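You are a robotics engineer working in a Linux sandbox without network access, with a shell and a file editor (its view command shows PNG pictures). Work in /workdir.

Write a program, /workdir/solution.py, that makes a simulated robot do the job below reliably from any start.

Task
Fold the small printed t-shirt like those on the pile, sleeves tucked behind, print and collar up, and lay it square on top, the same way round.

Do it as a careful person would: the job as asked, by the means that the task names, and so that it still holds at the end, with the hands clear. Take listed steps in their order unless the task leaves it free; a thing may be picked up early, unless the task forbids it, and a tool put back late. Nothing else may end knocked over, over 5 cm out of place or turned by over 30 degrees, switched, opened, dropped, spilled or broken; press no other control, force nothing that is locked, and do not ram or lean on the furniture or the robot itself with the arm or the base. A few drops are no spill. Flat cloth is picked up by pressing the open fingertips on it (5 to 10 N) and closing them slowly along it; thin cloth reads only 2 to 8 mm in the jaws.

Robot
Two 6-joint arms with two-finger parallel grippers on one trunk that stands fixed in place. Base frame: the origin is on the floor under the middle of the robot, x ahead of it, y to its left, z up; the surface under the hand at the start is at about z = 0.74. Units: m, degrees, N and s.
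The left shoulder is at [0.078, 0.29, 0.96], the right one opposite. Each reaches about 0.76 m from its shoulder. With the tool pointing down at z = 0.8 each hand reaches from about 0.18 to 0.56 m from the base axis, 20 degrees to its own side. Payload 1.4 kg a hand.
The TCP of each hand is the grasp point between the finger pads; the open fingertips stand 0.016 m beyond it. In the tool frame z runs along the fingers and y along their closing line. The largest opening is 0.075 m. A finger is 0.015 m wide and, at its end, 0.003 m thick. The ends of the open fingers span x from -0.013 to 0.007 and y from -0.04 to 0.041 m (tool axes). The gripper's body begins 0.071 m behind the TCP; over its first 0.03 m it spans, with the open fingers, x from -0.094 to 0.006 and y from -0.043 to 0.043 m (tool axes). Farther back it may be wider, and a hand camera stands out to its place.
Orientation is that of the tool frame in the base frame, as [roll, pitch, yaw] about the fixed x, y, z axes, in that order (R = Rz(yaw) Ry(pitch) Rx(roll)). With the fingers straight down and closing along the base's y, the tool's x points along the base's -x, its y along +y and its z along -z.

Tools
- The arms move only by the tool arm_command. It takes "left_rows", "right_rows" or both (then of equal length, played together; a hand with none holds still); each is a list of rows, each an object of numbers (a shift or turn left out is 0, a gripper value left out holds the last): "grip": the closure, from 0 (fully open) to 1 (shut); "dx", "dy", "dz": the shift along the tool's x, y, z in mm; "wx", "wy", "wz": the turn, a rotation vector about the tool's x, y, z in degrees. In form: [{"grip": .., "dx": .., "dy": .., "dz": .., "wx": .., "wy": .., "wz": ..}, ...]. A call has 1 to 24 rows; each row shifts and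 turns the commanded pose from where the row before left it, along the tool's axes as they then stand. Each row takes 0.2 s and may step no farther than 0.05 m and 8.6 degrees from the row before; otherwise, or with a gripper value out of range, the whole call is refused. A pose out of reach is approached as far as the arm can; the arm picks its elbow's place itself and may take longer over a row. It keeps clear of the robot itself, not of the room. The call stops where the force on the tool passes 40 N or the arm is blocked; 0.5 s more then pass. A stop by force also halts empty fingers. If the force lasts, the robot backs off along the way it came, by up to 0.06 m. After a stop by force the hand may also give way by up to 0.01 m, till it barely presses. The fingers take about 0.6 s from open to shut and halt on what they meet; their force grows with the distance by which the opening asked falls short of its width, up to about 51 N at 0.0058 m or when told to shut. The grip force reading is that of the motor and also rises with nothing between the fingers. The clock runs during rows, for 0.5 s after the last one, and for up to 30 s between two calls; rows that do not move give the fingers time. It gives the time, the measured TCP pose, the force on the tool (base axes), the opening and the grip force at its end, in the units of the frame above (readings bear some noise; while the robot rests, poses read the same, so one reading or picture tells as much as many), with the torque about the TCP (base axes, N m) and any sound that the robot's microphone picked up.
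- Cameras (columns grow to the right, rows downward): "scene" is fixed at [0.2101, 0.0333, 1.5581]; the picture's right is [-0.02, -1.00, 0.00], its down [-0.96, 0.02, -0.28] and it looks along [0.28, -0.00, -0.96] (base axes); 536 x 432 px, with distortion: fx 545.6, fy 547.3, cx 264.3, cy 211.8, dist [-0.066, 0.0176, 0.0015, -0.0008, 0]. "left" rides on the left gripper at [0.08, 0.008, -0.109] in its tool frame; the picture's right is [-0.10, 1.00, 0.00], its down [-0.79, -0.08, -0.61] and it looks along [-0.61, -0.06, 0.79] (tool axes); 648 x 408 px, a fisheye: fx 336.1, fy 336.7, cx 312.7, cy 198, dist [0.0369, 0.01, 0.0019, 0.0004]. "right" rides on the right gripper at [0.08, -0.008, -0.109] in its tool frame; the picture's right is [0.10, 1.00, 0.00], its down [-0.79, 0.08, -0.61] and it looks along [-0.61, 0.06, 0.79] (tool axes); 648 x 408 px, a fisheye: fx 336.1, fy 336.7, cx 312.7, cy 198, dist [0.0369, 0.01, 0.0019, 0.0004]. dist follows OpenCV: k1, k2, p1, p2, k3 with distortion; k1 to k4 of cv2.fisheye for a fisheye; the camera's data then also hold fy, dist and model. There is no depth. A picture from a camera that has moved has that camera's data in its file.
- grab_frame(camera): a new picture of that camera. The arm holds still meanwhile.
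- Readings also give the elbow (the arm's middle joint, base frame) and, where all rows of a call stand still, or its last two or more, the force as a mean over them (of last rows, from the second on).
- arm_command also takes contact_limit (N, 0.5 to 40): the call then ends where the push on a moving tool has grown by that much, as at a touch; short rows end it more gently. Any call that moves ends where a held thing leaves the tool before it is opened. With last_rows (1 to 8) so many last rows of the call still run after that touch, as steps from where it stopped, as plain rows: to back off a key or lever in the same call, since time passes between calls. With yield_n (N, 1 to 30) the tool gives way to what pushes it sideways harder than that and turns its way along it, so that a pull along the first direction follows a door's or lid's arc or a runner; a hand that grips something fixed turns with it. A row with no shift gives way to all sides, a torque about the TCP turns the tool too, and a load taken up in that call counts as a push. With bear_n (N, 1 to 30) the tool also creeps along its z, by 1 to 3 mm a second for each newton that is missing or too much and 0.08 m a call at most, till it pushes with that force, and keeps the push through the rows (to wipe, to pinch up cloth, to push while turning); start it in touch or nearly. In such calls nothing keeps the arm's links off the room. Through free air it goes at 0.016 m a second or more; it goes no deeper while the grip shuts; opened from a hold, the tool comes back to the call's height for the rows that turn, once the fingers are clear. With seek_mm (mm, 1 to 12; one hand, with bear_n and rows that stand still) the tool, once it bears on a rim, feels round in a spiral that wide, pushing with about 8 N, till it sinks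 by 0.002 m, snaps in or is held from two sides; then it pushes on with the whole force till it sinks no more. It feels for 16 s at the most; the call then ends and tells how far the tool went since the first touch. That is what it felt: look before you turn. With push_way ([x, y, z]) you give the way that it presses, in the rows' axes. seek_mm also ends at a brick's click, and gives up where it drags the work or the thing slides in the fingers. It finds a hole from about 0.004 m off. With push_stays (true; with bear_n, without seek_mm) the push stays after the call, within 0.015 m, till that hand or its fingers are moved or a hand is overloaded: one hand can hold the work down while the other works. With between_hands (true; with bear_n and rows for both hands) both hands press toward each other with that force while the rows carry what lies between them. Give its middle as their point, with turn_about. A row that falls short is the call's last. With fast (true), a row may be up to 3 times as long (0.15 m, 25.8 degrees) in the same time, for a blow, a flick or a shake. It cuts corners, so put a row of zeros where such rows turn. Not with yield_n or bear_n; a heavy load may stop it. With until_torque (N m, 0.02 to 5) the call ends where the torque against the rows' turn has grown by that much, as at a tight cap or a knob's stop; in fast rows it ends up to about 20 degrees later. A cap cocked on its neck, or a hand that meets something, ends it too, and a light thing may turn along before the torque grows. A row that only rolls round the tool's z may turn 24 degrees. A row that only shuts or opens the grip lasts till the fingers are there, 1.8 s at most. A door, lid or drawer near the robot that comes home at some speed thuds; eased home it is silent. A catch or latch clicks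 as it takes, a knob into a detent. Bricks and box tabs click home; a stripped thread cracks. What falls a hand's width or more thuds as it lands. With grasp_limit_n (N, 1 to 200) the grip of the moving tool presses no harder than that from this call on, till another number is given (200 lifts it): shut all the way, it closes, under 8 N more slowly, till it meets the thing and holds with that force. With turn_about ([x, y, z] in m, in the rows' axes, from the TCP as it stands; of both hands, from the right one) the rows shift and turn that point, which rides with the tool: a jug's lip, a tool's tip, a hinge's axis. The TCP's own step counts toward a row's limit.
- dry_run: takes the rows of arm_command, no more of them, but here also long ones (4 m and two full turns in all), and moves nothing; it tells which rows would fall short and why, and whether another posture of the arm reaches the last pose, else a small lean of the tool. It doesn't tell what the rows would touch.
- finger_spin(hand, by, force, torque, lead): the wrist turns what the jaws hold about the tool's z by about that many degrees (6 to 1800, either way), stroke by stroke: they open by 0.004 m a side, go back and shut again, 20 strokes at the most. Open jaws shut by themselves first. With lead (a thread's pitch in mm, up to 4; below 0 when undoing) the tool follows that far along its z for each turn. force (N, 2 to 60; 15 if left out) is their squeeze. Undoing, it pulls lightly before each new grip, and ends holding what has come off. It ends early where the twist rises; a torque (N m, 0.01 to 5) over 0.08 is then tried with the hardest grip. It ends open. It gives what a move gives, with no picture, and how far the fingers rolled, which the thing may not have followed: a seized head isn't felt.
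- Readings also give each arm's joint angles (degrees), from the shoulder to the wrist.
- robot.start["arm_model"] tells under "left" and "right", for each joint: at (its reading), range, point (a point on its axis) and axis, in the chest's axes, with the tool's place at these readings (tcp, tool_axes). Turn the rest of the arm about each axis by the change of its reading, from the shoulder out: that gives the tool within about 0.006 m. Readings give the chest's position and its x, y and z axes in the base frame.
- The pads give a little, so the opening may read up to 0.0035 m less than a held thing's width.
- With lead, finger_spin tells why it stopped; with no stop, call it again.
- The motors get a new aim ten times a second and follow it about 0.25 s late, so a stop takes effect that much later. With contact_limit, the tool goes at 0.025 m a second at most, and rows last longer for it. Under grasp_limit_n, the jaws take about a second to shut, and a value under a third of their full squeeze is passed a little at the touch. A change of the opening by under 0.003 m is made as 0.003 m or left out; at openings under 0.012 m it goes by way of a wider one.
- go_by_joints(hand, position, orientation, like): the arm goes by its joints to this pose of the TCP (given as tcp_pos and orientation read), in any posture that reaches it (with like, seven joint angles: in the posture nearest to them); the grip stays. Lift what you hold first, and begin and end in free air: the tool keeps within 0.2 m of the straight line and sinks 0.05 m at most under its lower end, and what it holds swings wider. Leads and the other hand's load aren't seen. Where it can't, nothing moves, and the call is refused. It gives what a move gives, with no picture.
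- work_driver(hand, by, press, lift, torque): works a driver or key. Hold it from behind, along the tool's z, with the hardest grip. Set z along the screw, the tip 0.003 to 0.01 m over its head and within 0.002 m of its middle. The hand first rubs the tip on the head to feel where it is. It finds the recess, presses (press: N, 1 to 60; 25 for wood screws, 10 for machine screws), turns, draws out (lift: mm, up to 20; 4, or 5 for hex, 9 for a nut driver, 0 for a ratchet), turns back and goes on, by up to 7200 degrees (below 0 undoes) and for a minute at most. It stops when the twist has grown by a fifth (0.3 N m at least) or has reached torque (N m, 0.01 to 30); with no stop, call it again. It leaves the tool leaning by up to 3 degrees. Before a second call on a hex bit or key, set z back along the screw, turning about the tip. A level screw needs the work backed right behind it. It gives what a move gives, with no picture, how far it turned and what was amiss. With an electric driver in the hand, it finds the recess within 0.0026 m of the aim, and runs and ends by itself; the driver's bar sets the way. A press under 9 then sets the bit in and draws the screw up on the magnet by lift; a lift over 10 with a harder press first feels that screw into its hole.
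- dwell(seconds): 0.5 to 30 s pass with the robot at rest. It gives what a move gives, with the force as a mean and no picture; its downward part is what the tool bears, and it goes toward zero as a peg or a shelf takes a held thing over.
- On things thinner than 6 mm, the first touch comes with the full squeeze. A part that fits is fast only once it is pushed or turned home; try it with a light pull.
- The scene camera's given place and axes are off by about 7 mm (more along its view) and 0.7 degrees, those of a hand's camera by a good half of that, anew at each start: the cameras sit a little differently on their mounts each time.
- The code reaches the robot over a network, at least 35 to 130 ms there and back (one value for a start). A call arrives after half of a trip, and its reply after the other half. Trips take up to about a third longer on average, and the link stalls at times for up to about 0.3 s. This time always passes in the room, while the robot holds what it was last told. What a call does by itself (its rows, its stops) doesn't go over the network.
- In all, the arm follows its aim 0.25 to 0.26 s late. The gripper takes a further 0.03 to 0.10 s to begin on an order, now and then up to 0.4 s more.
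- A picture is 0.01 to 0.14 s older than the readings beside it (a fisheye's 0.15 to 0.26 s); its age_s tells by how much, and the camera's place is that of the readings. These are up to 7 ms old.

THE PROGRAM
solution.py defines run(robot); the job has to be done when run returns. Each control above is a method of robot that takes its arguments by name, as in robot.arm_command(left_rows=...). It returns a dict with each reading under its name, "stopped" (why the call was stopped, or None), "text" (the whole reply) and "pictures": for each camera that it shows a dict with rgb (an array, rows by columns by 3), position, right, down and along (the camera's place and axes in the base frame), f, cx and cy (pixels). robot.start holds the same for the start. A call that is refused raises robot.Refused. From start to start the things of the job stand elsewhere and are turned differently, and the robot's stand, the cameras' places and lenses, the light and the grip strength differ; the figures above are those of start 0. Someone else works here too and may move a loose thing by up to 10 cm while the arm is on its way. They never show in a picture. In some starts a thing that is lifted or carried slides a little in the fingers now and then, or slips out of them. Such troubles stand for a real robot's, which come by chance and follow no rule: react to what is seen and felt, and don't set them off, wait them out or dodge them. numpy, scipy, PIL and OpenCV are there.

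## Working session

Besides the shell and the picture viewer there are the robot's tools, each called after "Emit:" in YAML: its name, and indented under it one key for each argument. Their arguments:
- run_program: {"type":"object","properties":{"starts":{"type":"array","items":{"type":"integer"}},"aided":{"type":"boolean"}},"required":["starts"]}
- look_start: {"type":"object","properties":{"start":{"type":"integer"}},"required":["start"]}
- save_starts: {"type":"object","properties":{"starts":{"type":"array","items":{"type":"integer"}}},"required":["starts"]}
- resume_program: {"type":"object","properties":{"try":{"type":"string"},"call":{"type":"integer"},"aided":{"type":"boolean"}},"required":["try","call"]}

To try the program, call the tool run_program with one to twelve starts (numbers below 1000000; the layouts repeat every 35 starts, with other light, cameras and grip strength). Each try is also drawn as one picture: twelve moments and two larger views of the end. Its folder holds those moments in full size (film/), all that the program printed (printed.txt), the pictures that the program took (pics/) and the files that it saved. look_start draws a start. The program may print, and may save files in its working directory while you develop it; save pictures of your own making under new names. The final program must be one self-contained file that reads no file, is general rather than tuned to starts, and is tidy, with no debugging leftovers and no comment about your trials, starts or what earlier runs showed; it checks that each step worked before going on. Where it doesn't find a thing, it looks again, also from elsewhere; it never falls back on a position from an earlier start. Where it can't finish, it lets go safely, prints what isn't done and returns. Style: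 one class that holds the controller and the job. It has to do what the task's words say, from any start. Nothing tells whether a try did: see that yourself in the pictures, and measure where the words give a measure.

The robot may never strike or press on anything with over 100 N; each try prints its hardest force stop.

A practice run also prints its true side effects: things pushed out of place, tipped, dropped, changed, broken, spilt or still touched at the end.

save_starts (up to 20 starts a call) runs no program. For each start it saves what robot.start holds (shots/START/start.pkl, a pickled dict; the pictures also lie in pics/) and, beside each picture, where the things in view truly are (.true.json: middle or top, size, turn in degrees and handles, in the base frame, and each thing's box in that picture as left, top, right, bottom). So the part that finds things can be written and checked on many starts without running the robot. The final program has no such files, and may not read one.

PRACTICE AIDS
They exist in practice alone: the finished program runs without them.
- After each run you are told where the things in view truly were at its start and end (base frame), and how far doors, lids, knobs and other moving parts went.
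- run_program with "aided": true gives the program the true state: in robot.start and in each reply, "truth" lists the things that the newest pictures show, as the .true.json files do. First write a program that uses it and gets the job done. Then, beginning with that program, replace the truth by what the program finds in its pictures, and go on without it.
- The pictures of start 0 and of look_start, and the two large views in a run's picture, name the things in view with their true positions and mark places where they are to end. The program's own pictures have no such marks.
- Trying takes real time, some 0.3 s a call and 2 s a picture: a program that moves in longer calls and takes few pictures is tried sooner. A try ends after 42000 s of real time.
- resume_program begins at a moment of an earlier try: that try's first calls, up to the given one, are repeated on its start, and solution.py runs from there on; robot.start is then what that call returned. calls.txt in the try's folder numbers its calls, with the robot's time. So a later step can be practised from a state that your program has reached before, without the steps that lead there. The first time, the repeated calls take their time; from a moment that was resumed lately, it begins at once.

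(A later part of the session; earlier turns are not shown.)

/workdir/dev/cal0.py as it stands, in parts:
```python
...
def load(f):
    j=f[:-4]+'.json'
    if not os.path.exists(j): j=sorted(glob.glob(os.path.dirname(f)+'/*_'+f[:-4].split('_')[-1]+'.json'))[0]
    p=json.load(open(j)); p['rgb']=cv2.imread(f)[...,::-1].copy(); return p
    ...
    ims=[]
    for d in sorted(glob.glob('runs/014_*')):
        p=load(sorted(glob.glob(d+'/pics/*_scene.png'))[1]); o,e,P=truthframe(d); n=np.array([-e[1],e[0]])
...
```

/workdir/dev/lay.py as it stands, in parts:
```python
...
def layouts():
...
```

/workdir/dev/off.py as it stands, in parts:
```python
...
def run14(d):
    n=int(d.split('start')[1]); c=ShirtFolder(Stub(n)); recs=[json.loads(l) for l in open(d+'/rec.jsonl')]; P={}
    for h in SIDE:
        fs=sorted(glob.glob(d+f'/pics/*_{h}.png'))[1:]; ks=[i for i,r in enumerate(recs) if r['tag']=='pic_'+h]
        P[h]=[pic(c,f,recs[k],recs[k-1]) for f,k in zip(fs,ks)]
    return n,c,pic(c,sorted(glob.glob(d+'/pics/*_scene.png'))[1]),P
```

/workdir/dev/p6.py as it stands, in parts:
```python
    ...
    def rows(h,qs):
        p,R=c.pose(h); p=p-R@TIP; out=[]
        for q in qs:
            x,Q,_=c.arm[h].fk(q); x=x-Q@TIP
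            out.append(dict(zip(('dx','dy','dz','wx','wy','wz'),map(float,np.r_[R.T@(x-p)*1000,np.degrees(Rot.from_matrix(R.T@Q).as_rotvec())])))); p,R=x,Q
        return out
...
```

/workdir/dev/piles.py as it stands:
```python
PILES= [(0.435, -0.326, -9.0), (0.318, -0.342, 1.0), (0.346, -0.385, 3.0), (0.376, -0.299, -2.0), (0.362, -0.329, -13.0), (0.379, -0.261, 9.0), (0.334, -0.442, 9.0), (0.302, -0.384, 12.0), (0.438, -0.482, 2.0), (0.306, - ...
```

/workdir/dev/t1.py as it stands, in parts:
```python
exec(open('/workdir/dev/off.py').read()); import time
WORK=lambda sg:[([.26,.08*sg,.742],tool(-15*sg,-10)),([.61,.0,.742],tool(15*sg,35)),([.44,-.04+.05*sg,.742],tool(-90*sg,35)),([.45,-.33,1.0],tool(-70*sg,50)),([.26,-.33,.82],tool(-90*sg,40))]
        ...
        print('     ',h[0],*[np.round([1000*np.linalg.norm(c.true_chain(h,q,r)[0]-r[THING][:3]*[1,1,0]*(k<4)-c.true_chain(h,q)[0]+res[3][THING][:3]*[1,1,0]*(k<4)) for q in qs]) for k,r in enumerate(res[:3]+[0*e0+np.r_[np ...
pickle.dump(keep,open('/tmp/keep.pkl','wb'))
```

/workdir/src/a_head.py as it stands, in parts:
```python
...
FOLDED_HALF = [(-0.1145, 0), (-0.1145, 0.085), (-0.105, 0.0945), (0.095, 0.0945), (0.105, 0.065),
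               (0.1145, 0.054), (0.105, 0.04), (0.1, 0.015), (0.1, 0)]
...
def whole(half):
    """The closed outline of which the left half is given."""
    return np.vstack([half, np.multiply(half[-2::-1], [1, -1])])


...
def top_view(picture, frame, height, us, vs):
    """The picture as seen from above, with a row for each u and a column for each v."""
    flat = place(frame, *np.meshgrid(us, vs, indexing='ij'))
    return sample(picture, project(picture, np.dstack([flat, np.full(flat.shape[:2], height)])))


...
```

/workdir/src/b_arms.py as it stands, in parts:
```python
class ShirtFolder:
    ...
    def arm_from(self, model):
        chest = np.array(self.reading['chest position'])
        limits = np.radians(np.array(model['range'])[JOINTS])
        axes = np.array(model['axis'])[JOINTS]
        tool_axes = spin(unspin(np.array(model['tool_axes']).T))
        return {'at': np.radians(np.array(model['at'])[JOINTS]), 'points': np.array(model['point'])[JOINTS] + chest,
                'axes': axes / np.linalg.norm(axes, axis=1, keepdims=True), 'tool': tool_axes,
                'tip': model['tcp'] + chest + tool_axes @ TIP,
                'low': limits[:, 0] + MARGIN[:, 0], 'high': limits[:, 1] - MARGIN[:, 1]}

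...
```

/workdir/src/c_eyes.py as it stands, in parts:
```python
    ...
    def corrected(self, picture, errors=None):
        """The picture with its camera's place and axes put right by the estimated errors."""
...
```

View /workdir/runs/013_start5/film.png

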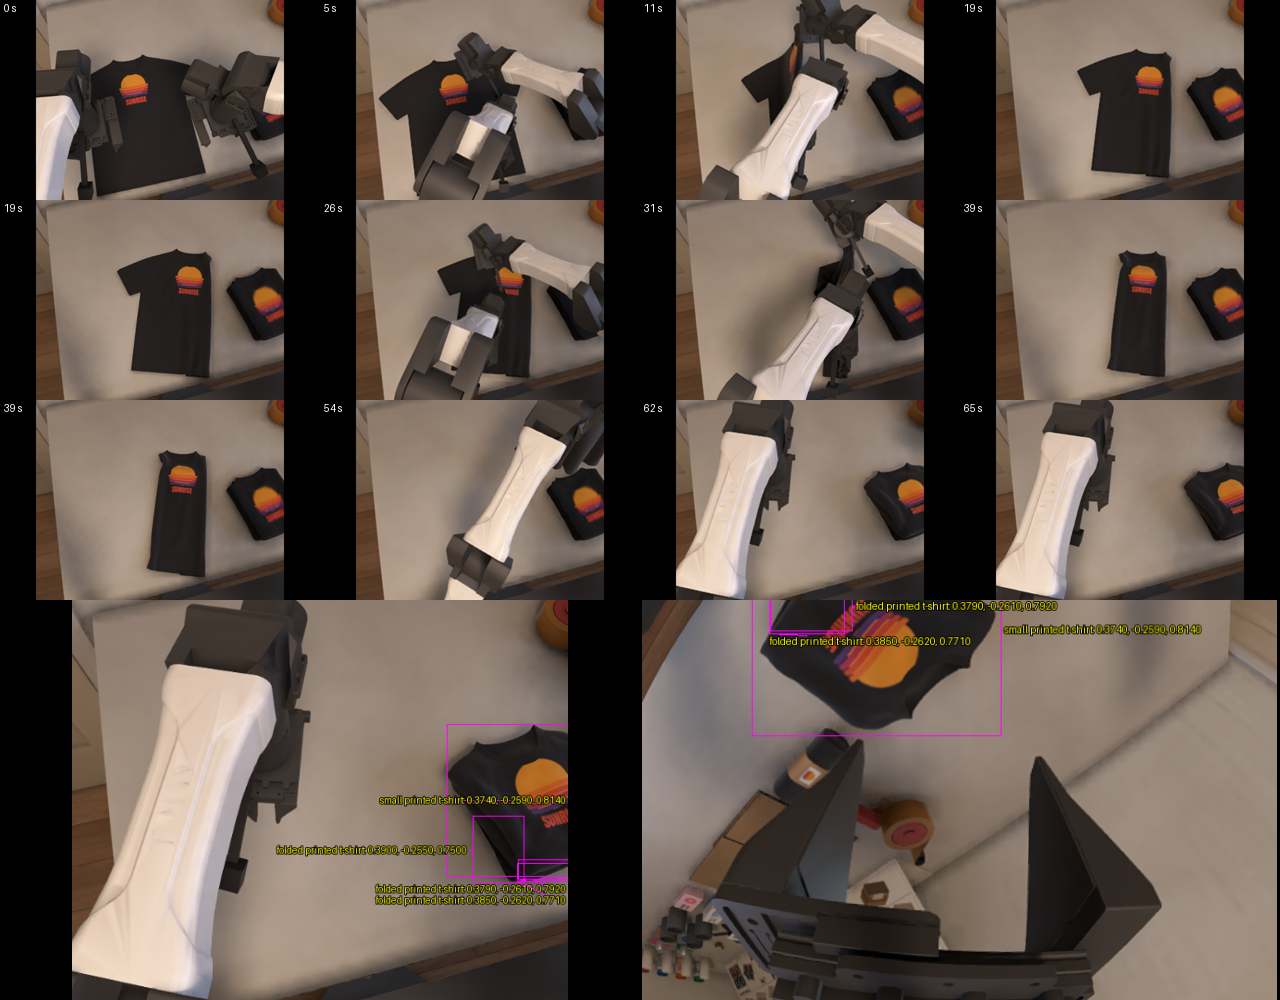

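View /workdir/dev/sheet.png

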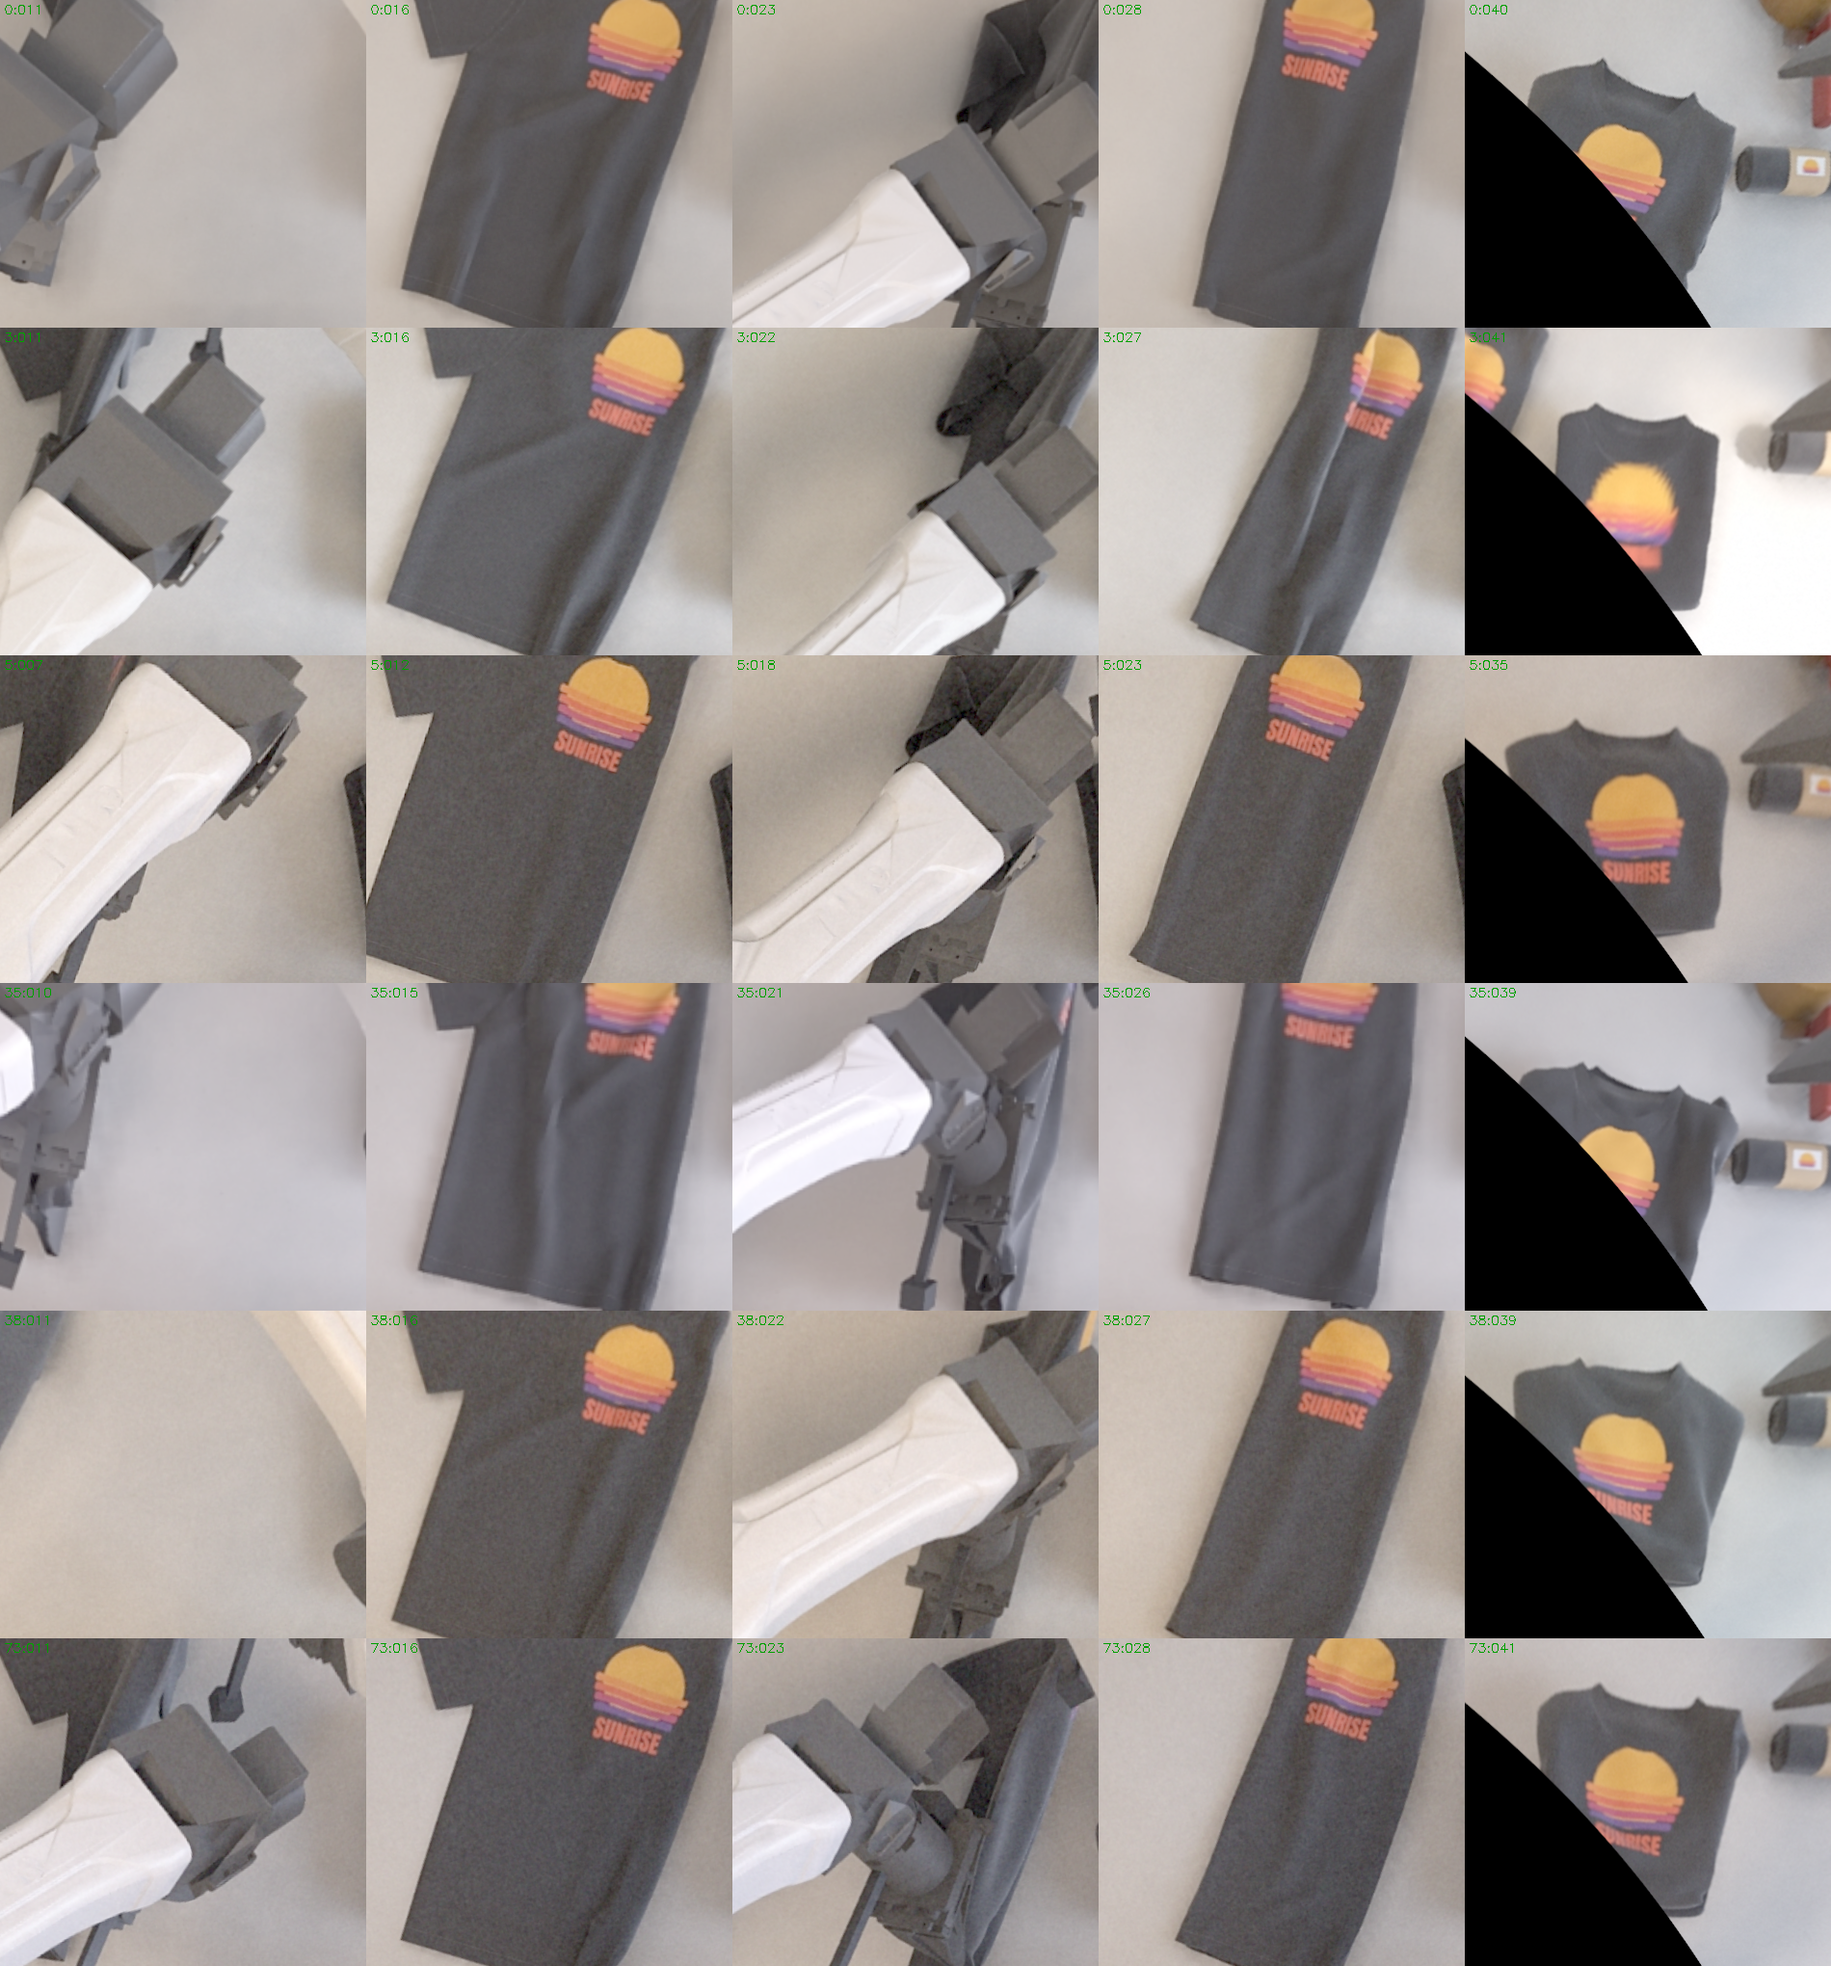

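```bash
cd /workdir; ls /tmp/keep.pkl; cat dev/cal0.py; cat > dev/t2.py <<'E'
exec(open('/workdir/dev/off.py').read())
keep=pickle.load(open('/tmp/keep.pkl','rb')); rows=[]
lut=(255*(np.arange(256)/255)**0.5).astype('u1')
for d in sorted(glob.glob('runs/014_*'))[:6]:
    n,c,S,P=run14(d); c.errors,c.doubt=keep[n]; F=np.array(PILES[n%35]); ims=[]
    recs=[]
    for p in P['right']:
        v=c.corrected(p); us=np.arange(0.16,-0.16,-0.001); vs=np.arange(0.15,-0.15,-0.001)
        t=top_view(v,F,0.80,us,vs); recs.append((np.isfinite(t[45:275,55:245,0]).mean()/np.linalg.norm(v['position']-np.r_[F[:2],.8])**.5,t))
    for s,t in sorted(recs,key=lambda r:-r[0])[:5]:
        o=np.ascontiguousarray(lut[np.nan_to_num(t).clip(0,255).astype('u1')][...,::-1]); pts=whole(FOLDED_HALF)
        cv2.polylines(o,[np.c_[150-1000*pts[:,1],160-1000*pts[:,0]].round().astype('i4')],True,(0,255,0),1); cv2.putText(o,str(n),(4,14),0,.5,(0,0,255)); ims.append(o)
    rows.append(np.hstack(ims))
cv2.imwrite('dev/sheet.png',np.vstack(rows))
E
python3 dev/t2.py
```

```text
/tmp/keep.pkl
import sys,glob,cv2,json,numpy as np,os,re,pickle
sys.path.insert(0,'/workdir/dev'); import geo
from scipy import ndimage as ni
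from scipy.optimize import least_squares
def load(f):
    j=f[:-4]+'.json'
    if not os.path.exists(j): j=sorted(glob.glob(os.path.dirname(f)+'/*_'+f[:-4].split('_')[-1]+'.json'))[0]
    p=json.load(open(j)); p['rgb']=cv2.imread(f)[...,::-1].copy(); return p
def truthframe(d):
    l=[l for l in open(d+'/log.txt') if l.startswith('TRUTH')][0]; P=np.array(list(map(float,re.findall(r'-?\d+\.\d+',l))))[:18].reshape(6,3)
    o=(P[1,:2]+P[2,:2])/2; e=(P[3,:2]+P[4,:2])/2+P[5,:2]-2*o; e/=np.linalg.norm(e); return o,e,P
if __name__=='__main__':
    ims=[]
    for d in sorted(glob.glob('runs/014_*')):
        p=load(sorted(glob.glob(d+'/pics/*_scene.png'))[1]); o,e,P=truthframe(d); n=np.array([-e[1],e[0]])
        U,V=np.meshgrid(np.arange(0.5,-0.05,-0.001),np.arange(0.3,-0.3,-0.001),indexing='ij')
        W=o+U[...,None]*e+V[...,None]*n; uv,ok=geo.project(p,np.dstack([W,U*0+0.743]))
        im=cv2.remap(p['rgb'],uv[...,0].astype('f'),uv[...,1].astype('f'),1); ims.append(im)
        print(d,np.round([((q[:2]-o)@e,(q[:2]-o)@n) for q in P],4).tolist())
    lut=(255*(np.arange(256)/255)**0.6).astype('u1')
    cv2.imwrite('dev/sheet.png',cv2.resize(lut[np.vstack([np.hstack(ims[:4]),np.hstack(ims[4:])])][...,::-1],None,fx=0.7,fy=0.7,interpolation=cv2.INTER_AREA)); pickle.dump(ims,open('/tmp/ims.pkl','wb'))
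```

View /workdir/dev/sheet.png

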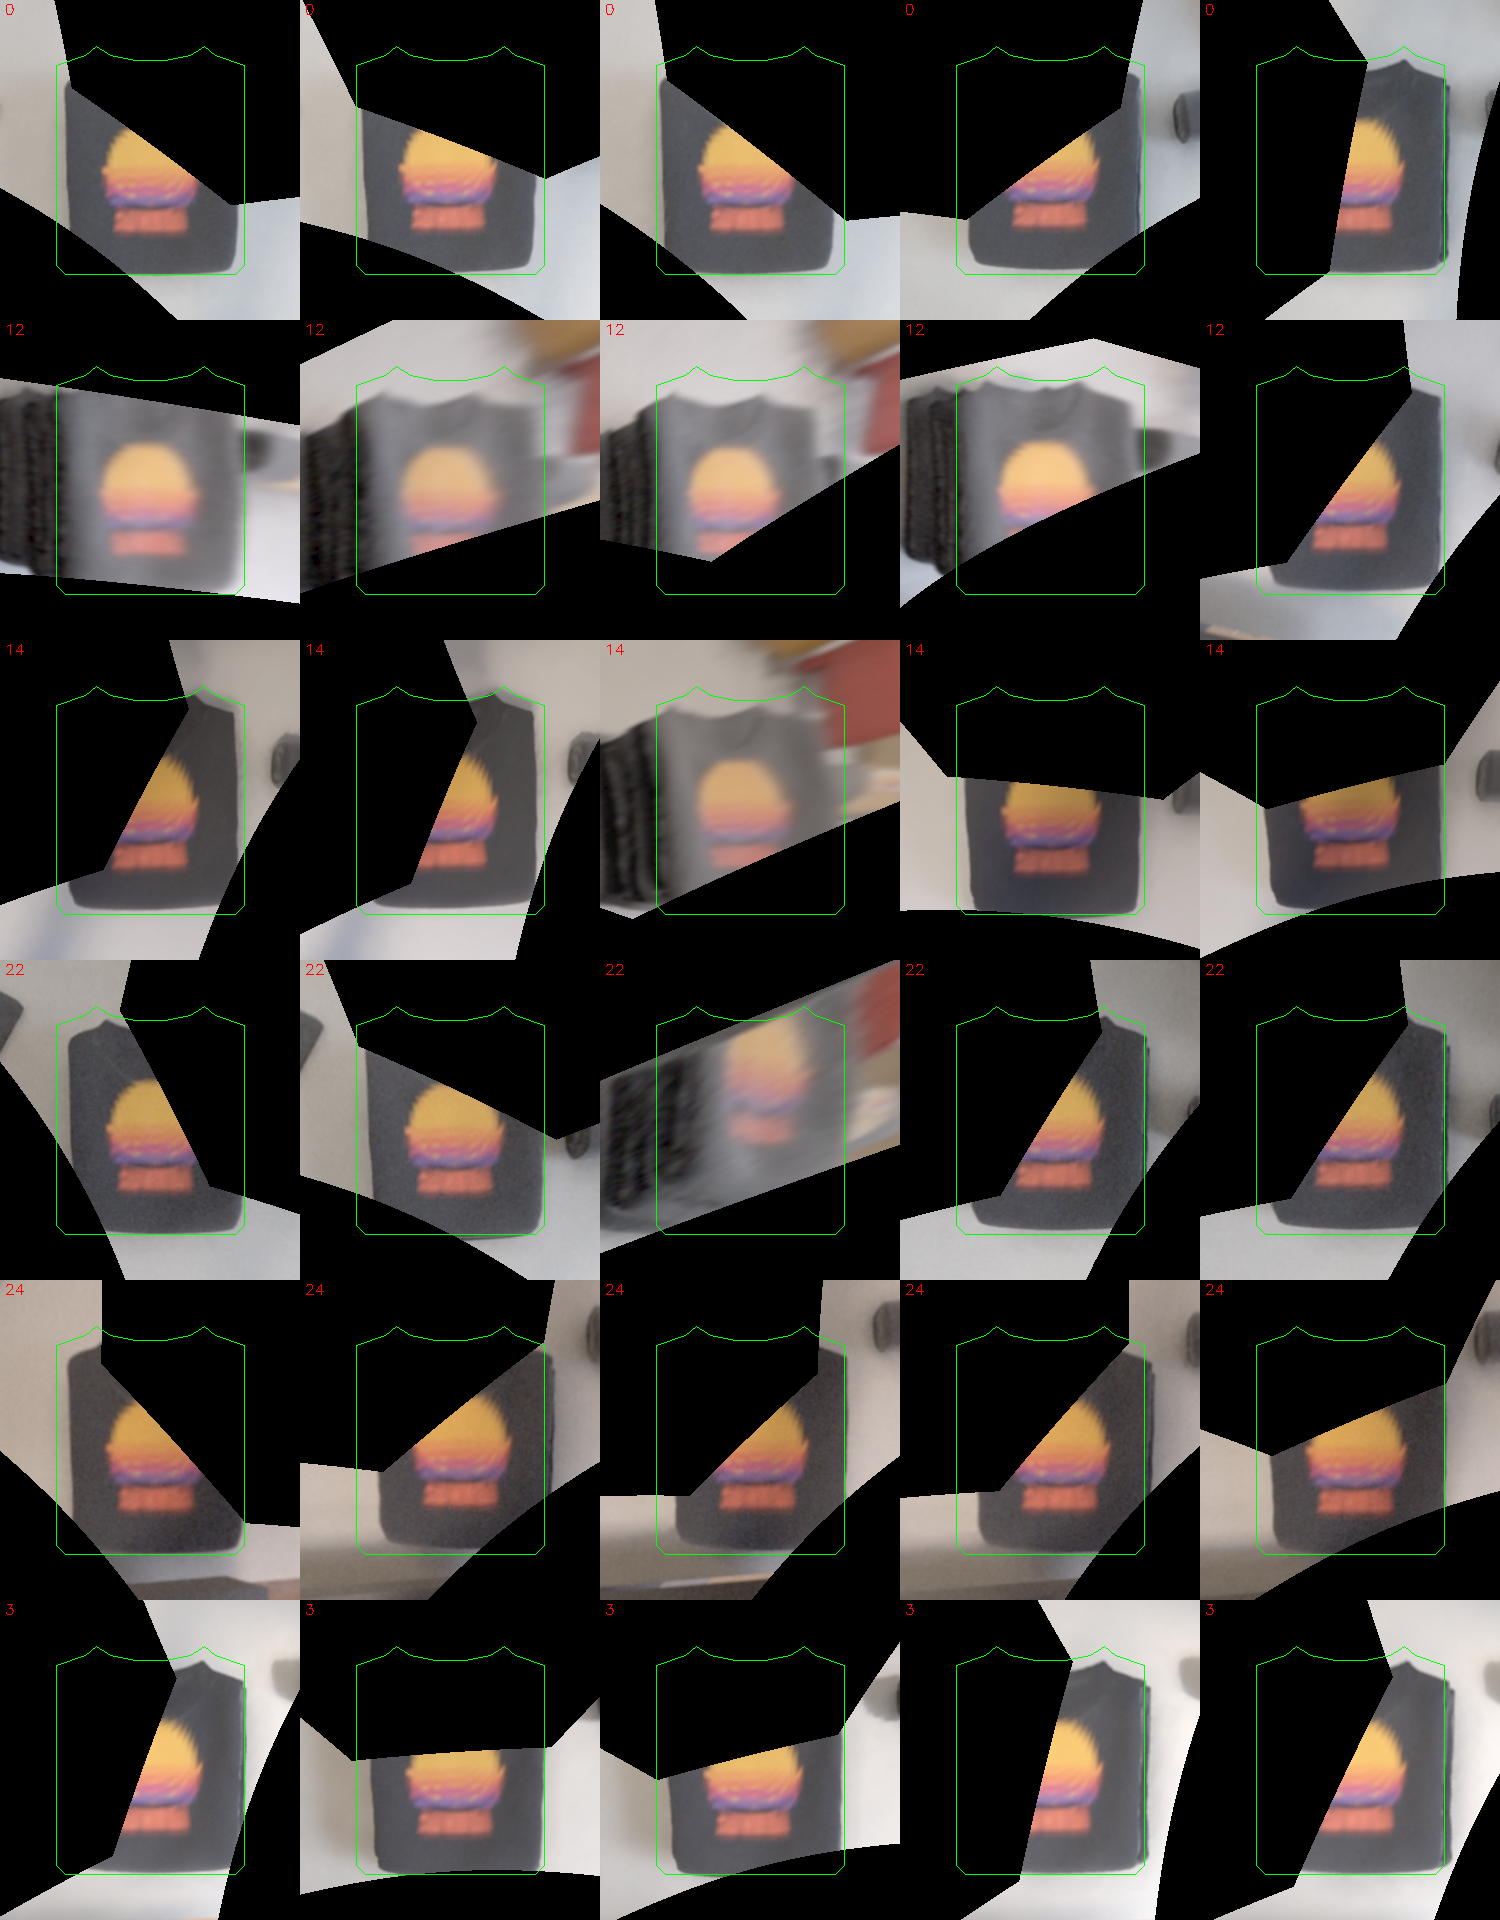

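```bash
cd /workdir; python3 - <<'E'
import json,glob
for n in range(35):
    T={}
    for c in ('scene','left','right'):
        for t in json.load(open(f'shots/{n}/pics/000_{c}.true.json'))['things']: T[(t['name'],tuple(t['centre']))]=t
    if n==0:
        for t in T.values(): print(t)
    print(n,[( [round(x*1000) for x in t['size']],t.get('turn_deg',t.get('turn'))) for t in T.values() if t['name'].startswith('folded')])
E
cat dev/lay.py
```

```text
{'name': 'small printed t-shirt', 'centre': [0.454, 0.096, 0.742], 'corners': [[0.226, 0.268, 0.742], [0.219, -0.065, 0.742], [0.563, -0.159, 0.743], [0.574, 0.346, 0.743]], 'top_z': 0.748, 'own_corners': [[0.226, 0.268, 0.742], [0.219, -0.065, 0.742], [0.563, -0.159, 0.743], [0.574, 0.346, 0.743]], 'lies_open': 1.0, 'neck': [0.657, 0.092, 0.742], 'box': [232, -50, 635, 282]}
{'name': 'folded printed t-shirt', 'centre': [0.435, -0.326, 0.792], 'size': [0.189, 0.229, 0.021], 'yaw': -99.0, 'tilt': 0, 'foot_top_z': [0.782, 0.802], 'box': [-2, 33, 166, 237]}
{'name': 'folded printed t-shirt', 'centre': [0.438, -0.339, 0.771], 'size': [0.189, 0.229, 0.021], 'yaw': -98.0, 'tilt': 0, 'foot_top_z': [0.758, 0.783], 'box': [4, 27, 170, 218]}
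{'name': 'folded printed t-shirt', 'centre': [0.444, -0.335, 0.75], 'size': [0.189, 0.229, 0.021], 'yaw': -101.0, 'tilt': 0, 'foot_top_z': [0.738, 0.762], 'box': [25, 27, 177, 215]}
0 [([189, 229, 21], None), ([189, 229, 21], None), ([189, 229, 21], None)]
1 [([189, 229, 21], None), ([189, 229, 21], None), ([189, 229, 21], None)]
2 [([189, 229, 21], None), ([189, 229, 21], None), ([189, 229, 21], None)]
3 [([189, 229, 21], None), ([189, 229, 21], None), ([189, 229, 21], None)]
4 [([189, 229, 21], None), ([189, 229, 21], None), ([189, 229, 21], None)]
5 [([189, 229, 21], None), ([189, 229, 21], None), ([189, 229, 21], None)]
6 [([189, 229, 21], None), ([189, 229, 21], None), ([189, 229, 21], None)]
7 [([189, 229, 21], None), ([189, 229, 21], None), ([189, 229, 21], None)]
8 [([189, 229, 21], None), ([189, 229, 21], None), ([189, 229, 21], None)]
9 [([189, 229, 21], None), ([189, 229, 21], None), ([189, 229, 21], None)]
10 [([189, 229, 21], None), ([189, 229, 21], None), ([189, 229, 21], None)]
11 [([189, 229, 21], None), ([189, 229, 21], None), ([189, 229, 21], None)]
12 [([189, 229, 21], None), ([189, 229, 21], None), ([189, 229, 21], None)]
13 [([189, 229, 21], None), ([189, 229, 21], None), ([189, 229, 21], None)]
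14 [([189, 229, 21], None), ([189, 229, 21], None), ([189, 229, 21], None)]
15 [([189, 229, 21], None), ([189, 229, 21], None), ([189, 229, 21], None)]
16 [([189, 229, 21], None), ([189, 229, 21], None), ([189, 229, 21], None)]
17 [([189, 229, 21], None), ([189, 229, 21], None), ([189, 229, 21], None)]
18 [([189, 229, 21], None), ([189, 229, 21], None), ([189, 229, 21], None)]
19 [([189, 229, 21], None), ([189, 229, 21], None), ([189, 229, 21], None)]
20 [([189, 229, 21], None), ([189, 229, 21], None), ([189, 229, 21], None)]
21 [([189, 229, 21], None), ([189, 229, 21], None), ([189, 229, 21], None)]
22 [([189, 229, 21], None), ([189, 229, 21], None), ([189, 229, 21], None)]
23 [([189, 229, 21], None), ([189, 229, 21], None), ([189, 229, 21], None)]
24 [([189, 229, 21], None), ([189, 229, 21], None), ([189, 229, 21], None)]
25 [([189, 229, 21], None), ([189, 229, 21], None), ([189, 229, 21], None)]
26 [([189, 229, 21], None), ([189, 229, 21], None), ([189, 229, 21], None)]
27 [([189, 229, 21], None), ([189, 229, 21], None), ([189, 229, 21], None)]
28 [([189, 229, 21], None), ([189, 229, 21], None), ([189, 229, 21], None)]
29 [([189, 229, 21], None), ([189, 229, 21], None), ([189, 229, 21], None)]
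30 [([189, 229, 21], None), ([189, 229, 21], None), ([189, 229, 21], None)]
31 [([189, 229, 21], None), ([189, 229, 21], None), ([189, 229, 21], None)]
32 [([189, 229, 21], None), ([189, 229, 21], None), ([189, 229, 21], None)]
33 [([189, 229, 21], None), ([189, 229, 21], None), ([189, 229, 21], None)]
34 [([189, 229, 21], None), ([189, 229, 21], None), ([189, 229, 21], None)]
import json,numpy as np
def layouts():
    out=[]
    for i in range(35):
        T={}
        for c in ('scene','left','right'):
            for t in json.load(open(f'/workdir/shots/{i}/pics/000_{c}.true.json'))['things']: T[(t['name'],tuple(t['centre']))]=t
        T=list(T.values()); s=[t for t in T if t['name'].startswith('small')][0]
        P=sorted([t for t in T if t['name'].startswith('folded')],key=lambda t:-t['centre'][2])
        out.append((s,P,T))
    return out
if __name__=='__main__':
  for i,(s,P,T) in enumerate(layouts()):
    if i==0: print({k:v for k,v in P[0].items() if k!='box'})
    p=np.array(P[0]['centre'][:2]); y=[v for k,v in P[0].items() if 'yaw' in k or 'turn' in k][0]; a=np.radians(y+90); e=np.array([np.cos(a),np.sin(a)]); n=np.array([-e[1],e[0]])
    d=np.array(s['neck'][:2])-s['centre'][:2]; r=lambda q:np.linalg.norm(q-[0.06,0.3])
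    print(i,'S %.2f %.2f %3.0f'%(*s['centre'][:2],np.degrees(np.arctan2(d[1],d[0]))),'P %.3f %.3f %.3f %3.0f'%(*P[0]['centre'],y+90),'far %.3f near %.3f'%(r(p+0.115*e+0.07*n),r(p-0.10*e+0.07*n)),'nearx %.3f'%min((p-0.115*e+k*0.07*n)[0] for k in(1,-1)))
```

```bash
cd /workdir; python3 dev/lay.py; cat > dev/t2.py <<'E'
exec(open('/workdir/dev/off.py').read())
import lay; L=lay.layouts()
keep=pickle.load(open('/tmp/keep.pkl','rb')); rows=[]
lut=(255*(np.arange(256)/255)**0.5).astype('u1'); ims=[]
for d in sorted(glob.glob('runs/014_*')):
    n,c,S,P=run14(d); c.errors,c.doubt=keep[n]; F=np.array(PILES[n%35]); z=L[n][1][0]['centre'][2]
    recs=[]
    for p in P['right']+[S]:
        v=c.corrected(p); us=np.arange(0.16,-0.16,-0.001); vs=np.arange(0.15,-0.15,-0.001)
        d=v['position']-np.r_[F[:2],.8]
        if d[2]/np.linalg.norm(d)<0.55: continue
        t=top_view(v,F,z-0.003,us,vs); recs.append(t/np.nanpercentile(t,20)*50 if np.isfinite(t).any() else t)
    t=np.nanmedian(recs,0)
    o=np.ascontiguousarray(lut[np.nan_to_num(t).clip(0,255).astype('u1')][...,::-1]); pts=whole(FOLDED_HALF); o=cv2.resize(o,None,fx=1.5,fy=1.5)
    cv2.polylines(o,[(1.5*np.c_[150-1000*pts[:,1],160-1000*pts[:,0]]).round().astype('i4')],True,(0,255,0),1); cv2.putText(o,'%d %.3f'%(n,z),(4,14),0,.5,(0,0,255)); ims.append(o)
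cv2.imwrite('dev/sheet.png',np.vstack([np.hstack(ims[:4]),np.hstack(ims[4:])]))
E
python3 dev/t2.py 2>/dev/null
```

```text
{'name': 'folded printed t-shirt', 'centre': [0.435, -0.326, 0.792], 'size': [0.189, 0.229, 0.021], 'yaw': -99.0, 'tilt': 0, 'foot_top_z': [0.782, 0.802]}
0 S 0.45 0.10  -1 P 0.435 -0.326 0.792  -9 far 0.762 near 0.613 nearx 0.310
1 S 0.45 0.03  -9 P 0.318 -0.342 0.792   1 far 0.681 near 0.595 nearx 0.202
2 S 0.51 0.01  -3 P 0.346 -0.385 0.792   3 far 0.727 near 0.647 nearx 0.227
3 S 0.49 0.08   3 P 0.376 -0.299 0.792  -2 far 0.687 near 0.569 nearx 0.259
4 S 0.43 0.07  -4 P 0.362 -0.329 0.792 -13 far 0.727 near 0.582 nearx 0.234
5 S 0.46 0.15  -2 P 0.379 -0.261 0.792   9 far 0.634 near 0.549 nearx 0.254
6 S 0.48 0.00  -0 P 0.334 -0.442 0.792   9 far 0.755 near 0.708 nearx 0.209
7 S 0.47 0.03   3 P 0.302 -0.384 0.792  12 far 0.682 near 0.649 nearx 0.175
8 S 0.45 -0.07   4 P 0.438 -0.482 0.792   2 far 0.861 near 0.767 nearx 0.321
9 S 0.44 0.11  -3 P 0.306 -0.301 0.792   3 far 0.635 near 0.555 nearx 0.187
10 S 0.49 -0.07  -7 P 0.350 -0.481 0.792  -4 far 0.828 near 0.731 nearx 0.230
11 S 0.45 -0.04  -4 P 0.340 -0.430 0.792  -2 far 0.774 near 0.681 nearx 0.223
12 S 0.42 0.01  -3 P 0.345 -0.372 0.792  13 far 0.692 near 0.649 nearx 0.217
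13 S 0.48 0.09   3 P 0.378 -0.337 0.792  10 far 0.690 near 0.621 nearx 0.253
14 S 0.53 -0.07  -3 P 0.423 -0.480 0.792   4 far 0.847 near 0.762 nearx 0.303
15 S 0.48 0.01  -2 P 0.308 -0.380 0.792  -5 far 0.722 near 0.621 nearx 0.187
16 S 0.50 0.04   3 P 0.351 -0.365 0.792  -9 far 0.741 near 0.615 nearx 0.226
17 S 0.48 0.10  -3 P 0.415 -0.333 0.792   5 far 0.722 near 0.624 nearx 0.294
18 S 0.43 0.07  -7 P 0.288 -0.271 0.792   3 far 0.600 near 0.521 nearx 0.169
19 S 0.52 -0.00  -3 P 0.371 -0.412 0.792 -17 far 0.810 near 0.659 nearx 0.241
20 S 0.51 -0.03  -4 P 0.437 -0.429 0.792  -4 far 0.832 near 0.711 nearx 0.317
21 S 0.48 -0.02  -7 P 0.297 -0.360 0.792   2 far 0.682 near 0.609 nearx 0.180
22 S 0.54 0.07  -0 P 0.472 -0.330 0.792  -4 far 0.778 near 0.638 nearx 0.352
23 S 0.45 -0.04  -4 P 0.327 -0.398 0.792  -8 far 0.754 near 0.640 nearx 0.203
24 S 0.48 0.04  -7 P 0.301 -0.376 0.792  -5 far 0.715 near 0.615 nearx 0.180
25 S 0.53 -0.03  -1 P 0.362 -0.406 0.792  -2 far 0.765 near 0.665 nearx 0.245
26 S 0.48 0.03  -2 P 0.294 -0.379 0.792  -2 far 0.707 near 0.621 nearx 0.177
27 S 0.44 0.07  -3 P 0.366 -0.329 0.792   2 far 0.695 near 0.598 nearx 0.249
28 S 0.45 0.11  -3 P 0.292 -0.339 0.792   5 far 0.655 near 0.592 nearx 0.171
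29 S 0.49 0.03  -3 P 0.307 -0.353 0.792 -13 far 0.717 near 0.586 nearx 0.179
30 S 0.44 0.02  -8 P 0.374 -0.389 0.792  11 far 0.727 near 0.671 nearx 0.248
31 S 0.49 0.08   4 P 0.398 -0.325 0.792  -1 far 0.719 near 0.603 nearx 0.282
32 S 0.48 0.02  -2 P 0.306 -0.345 0.792   3 far 0.672 near 0.598 nearx 0.187
33 S 0.43 -0.05   2 P 0.319 -0.464 0.792  -4 far 0.798 near 0.707 nearx 0.199
34 S 0.45 0.02  -1 P 0.312 -0.337 0.792   6 far 0.661 near 0.596 nearx 0.190
```

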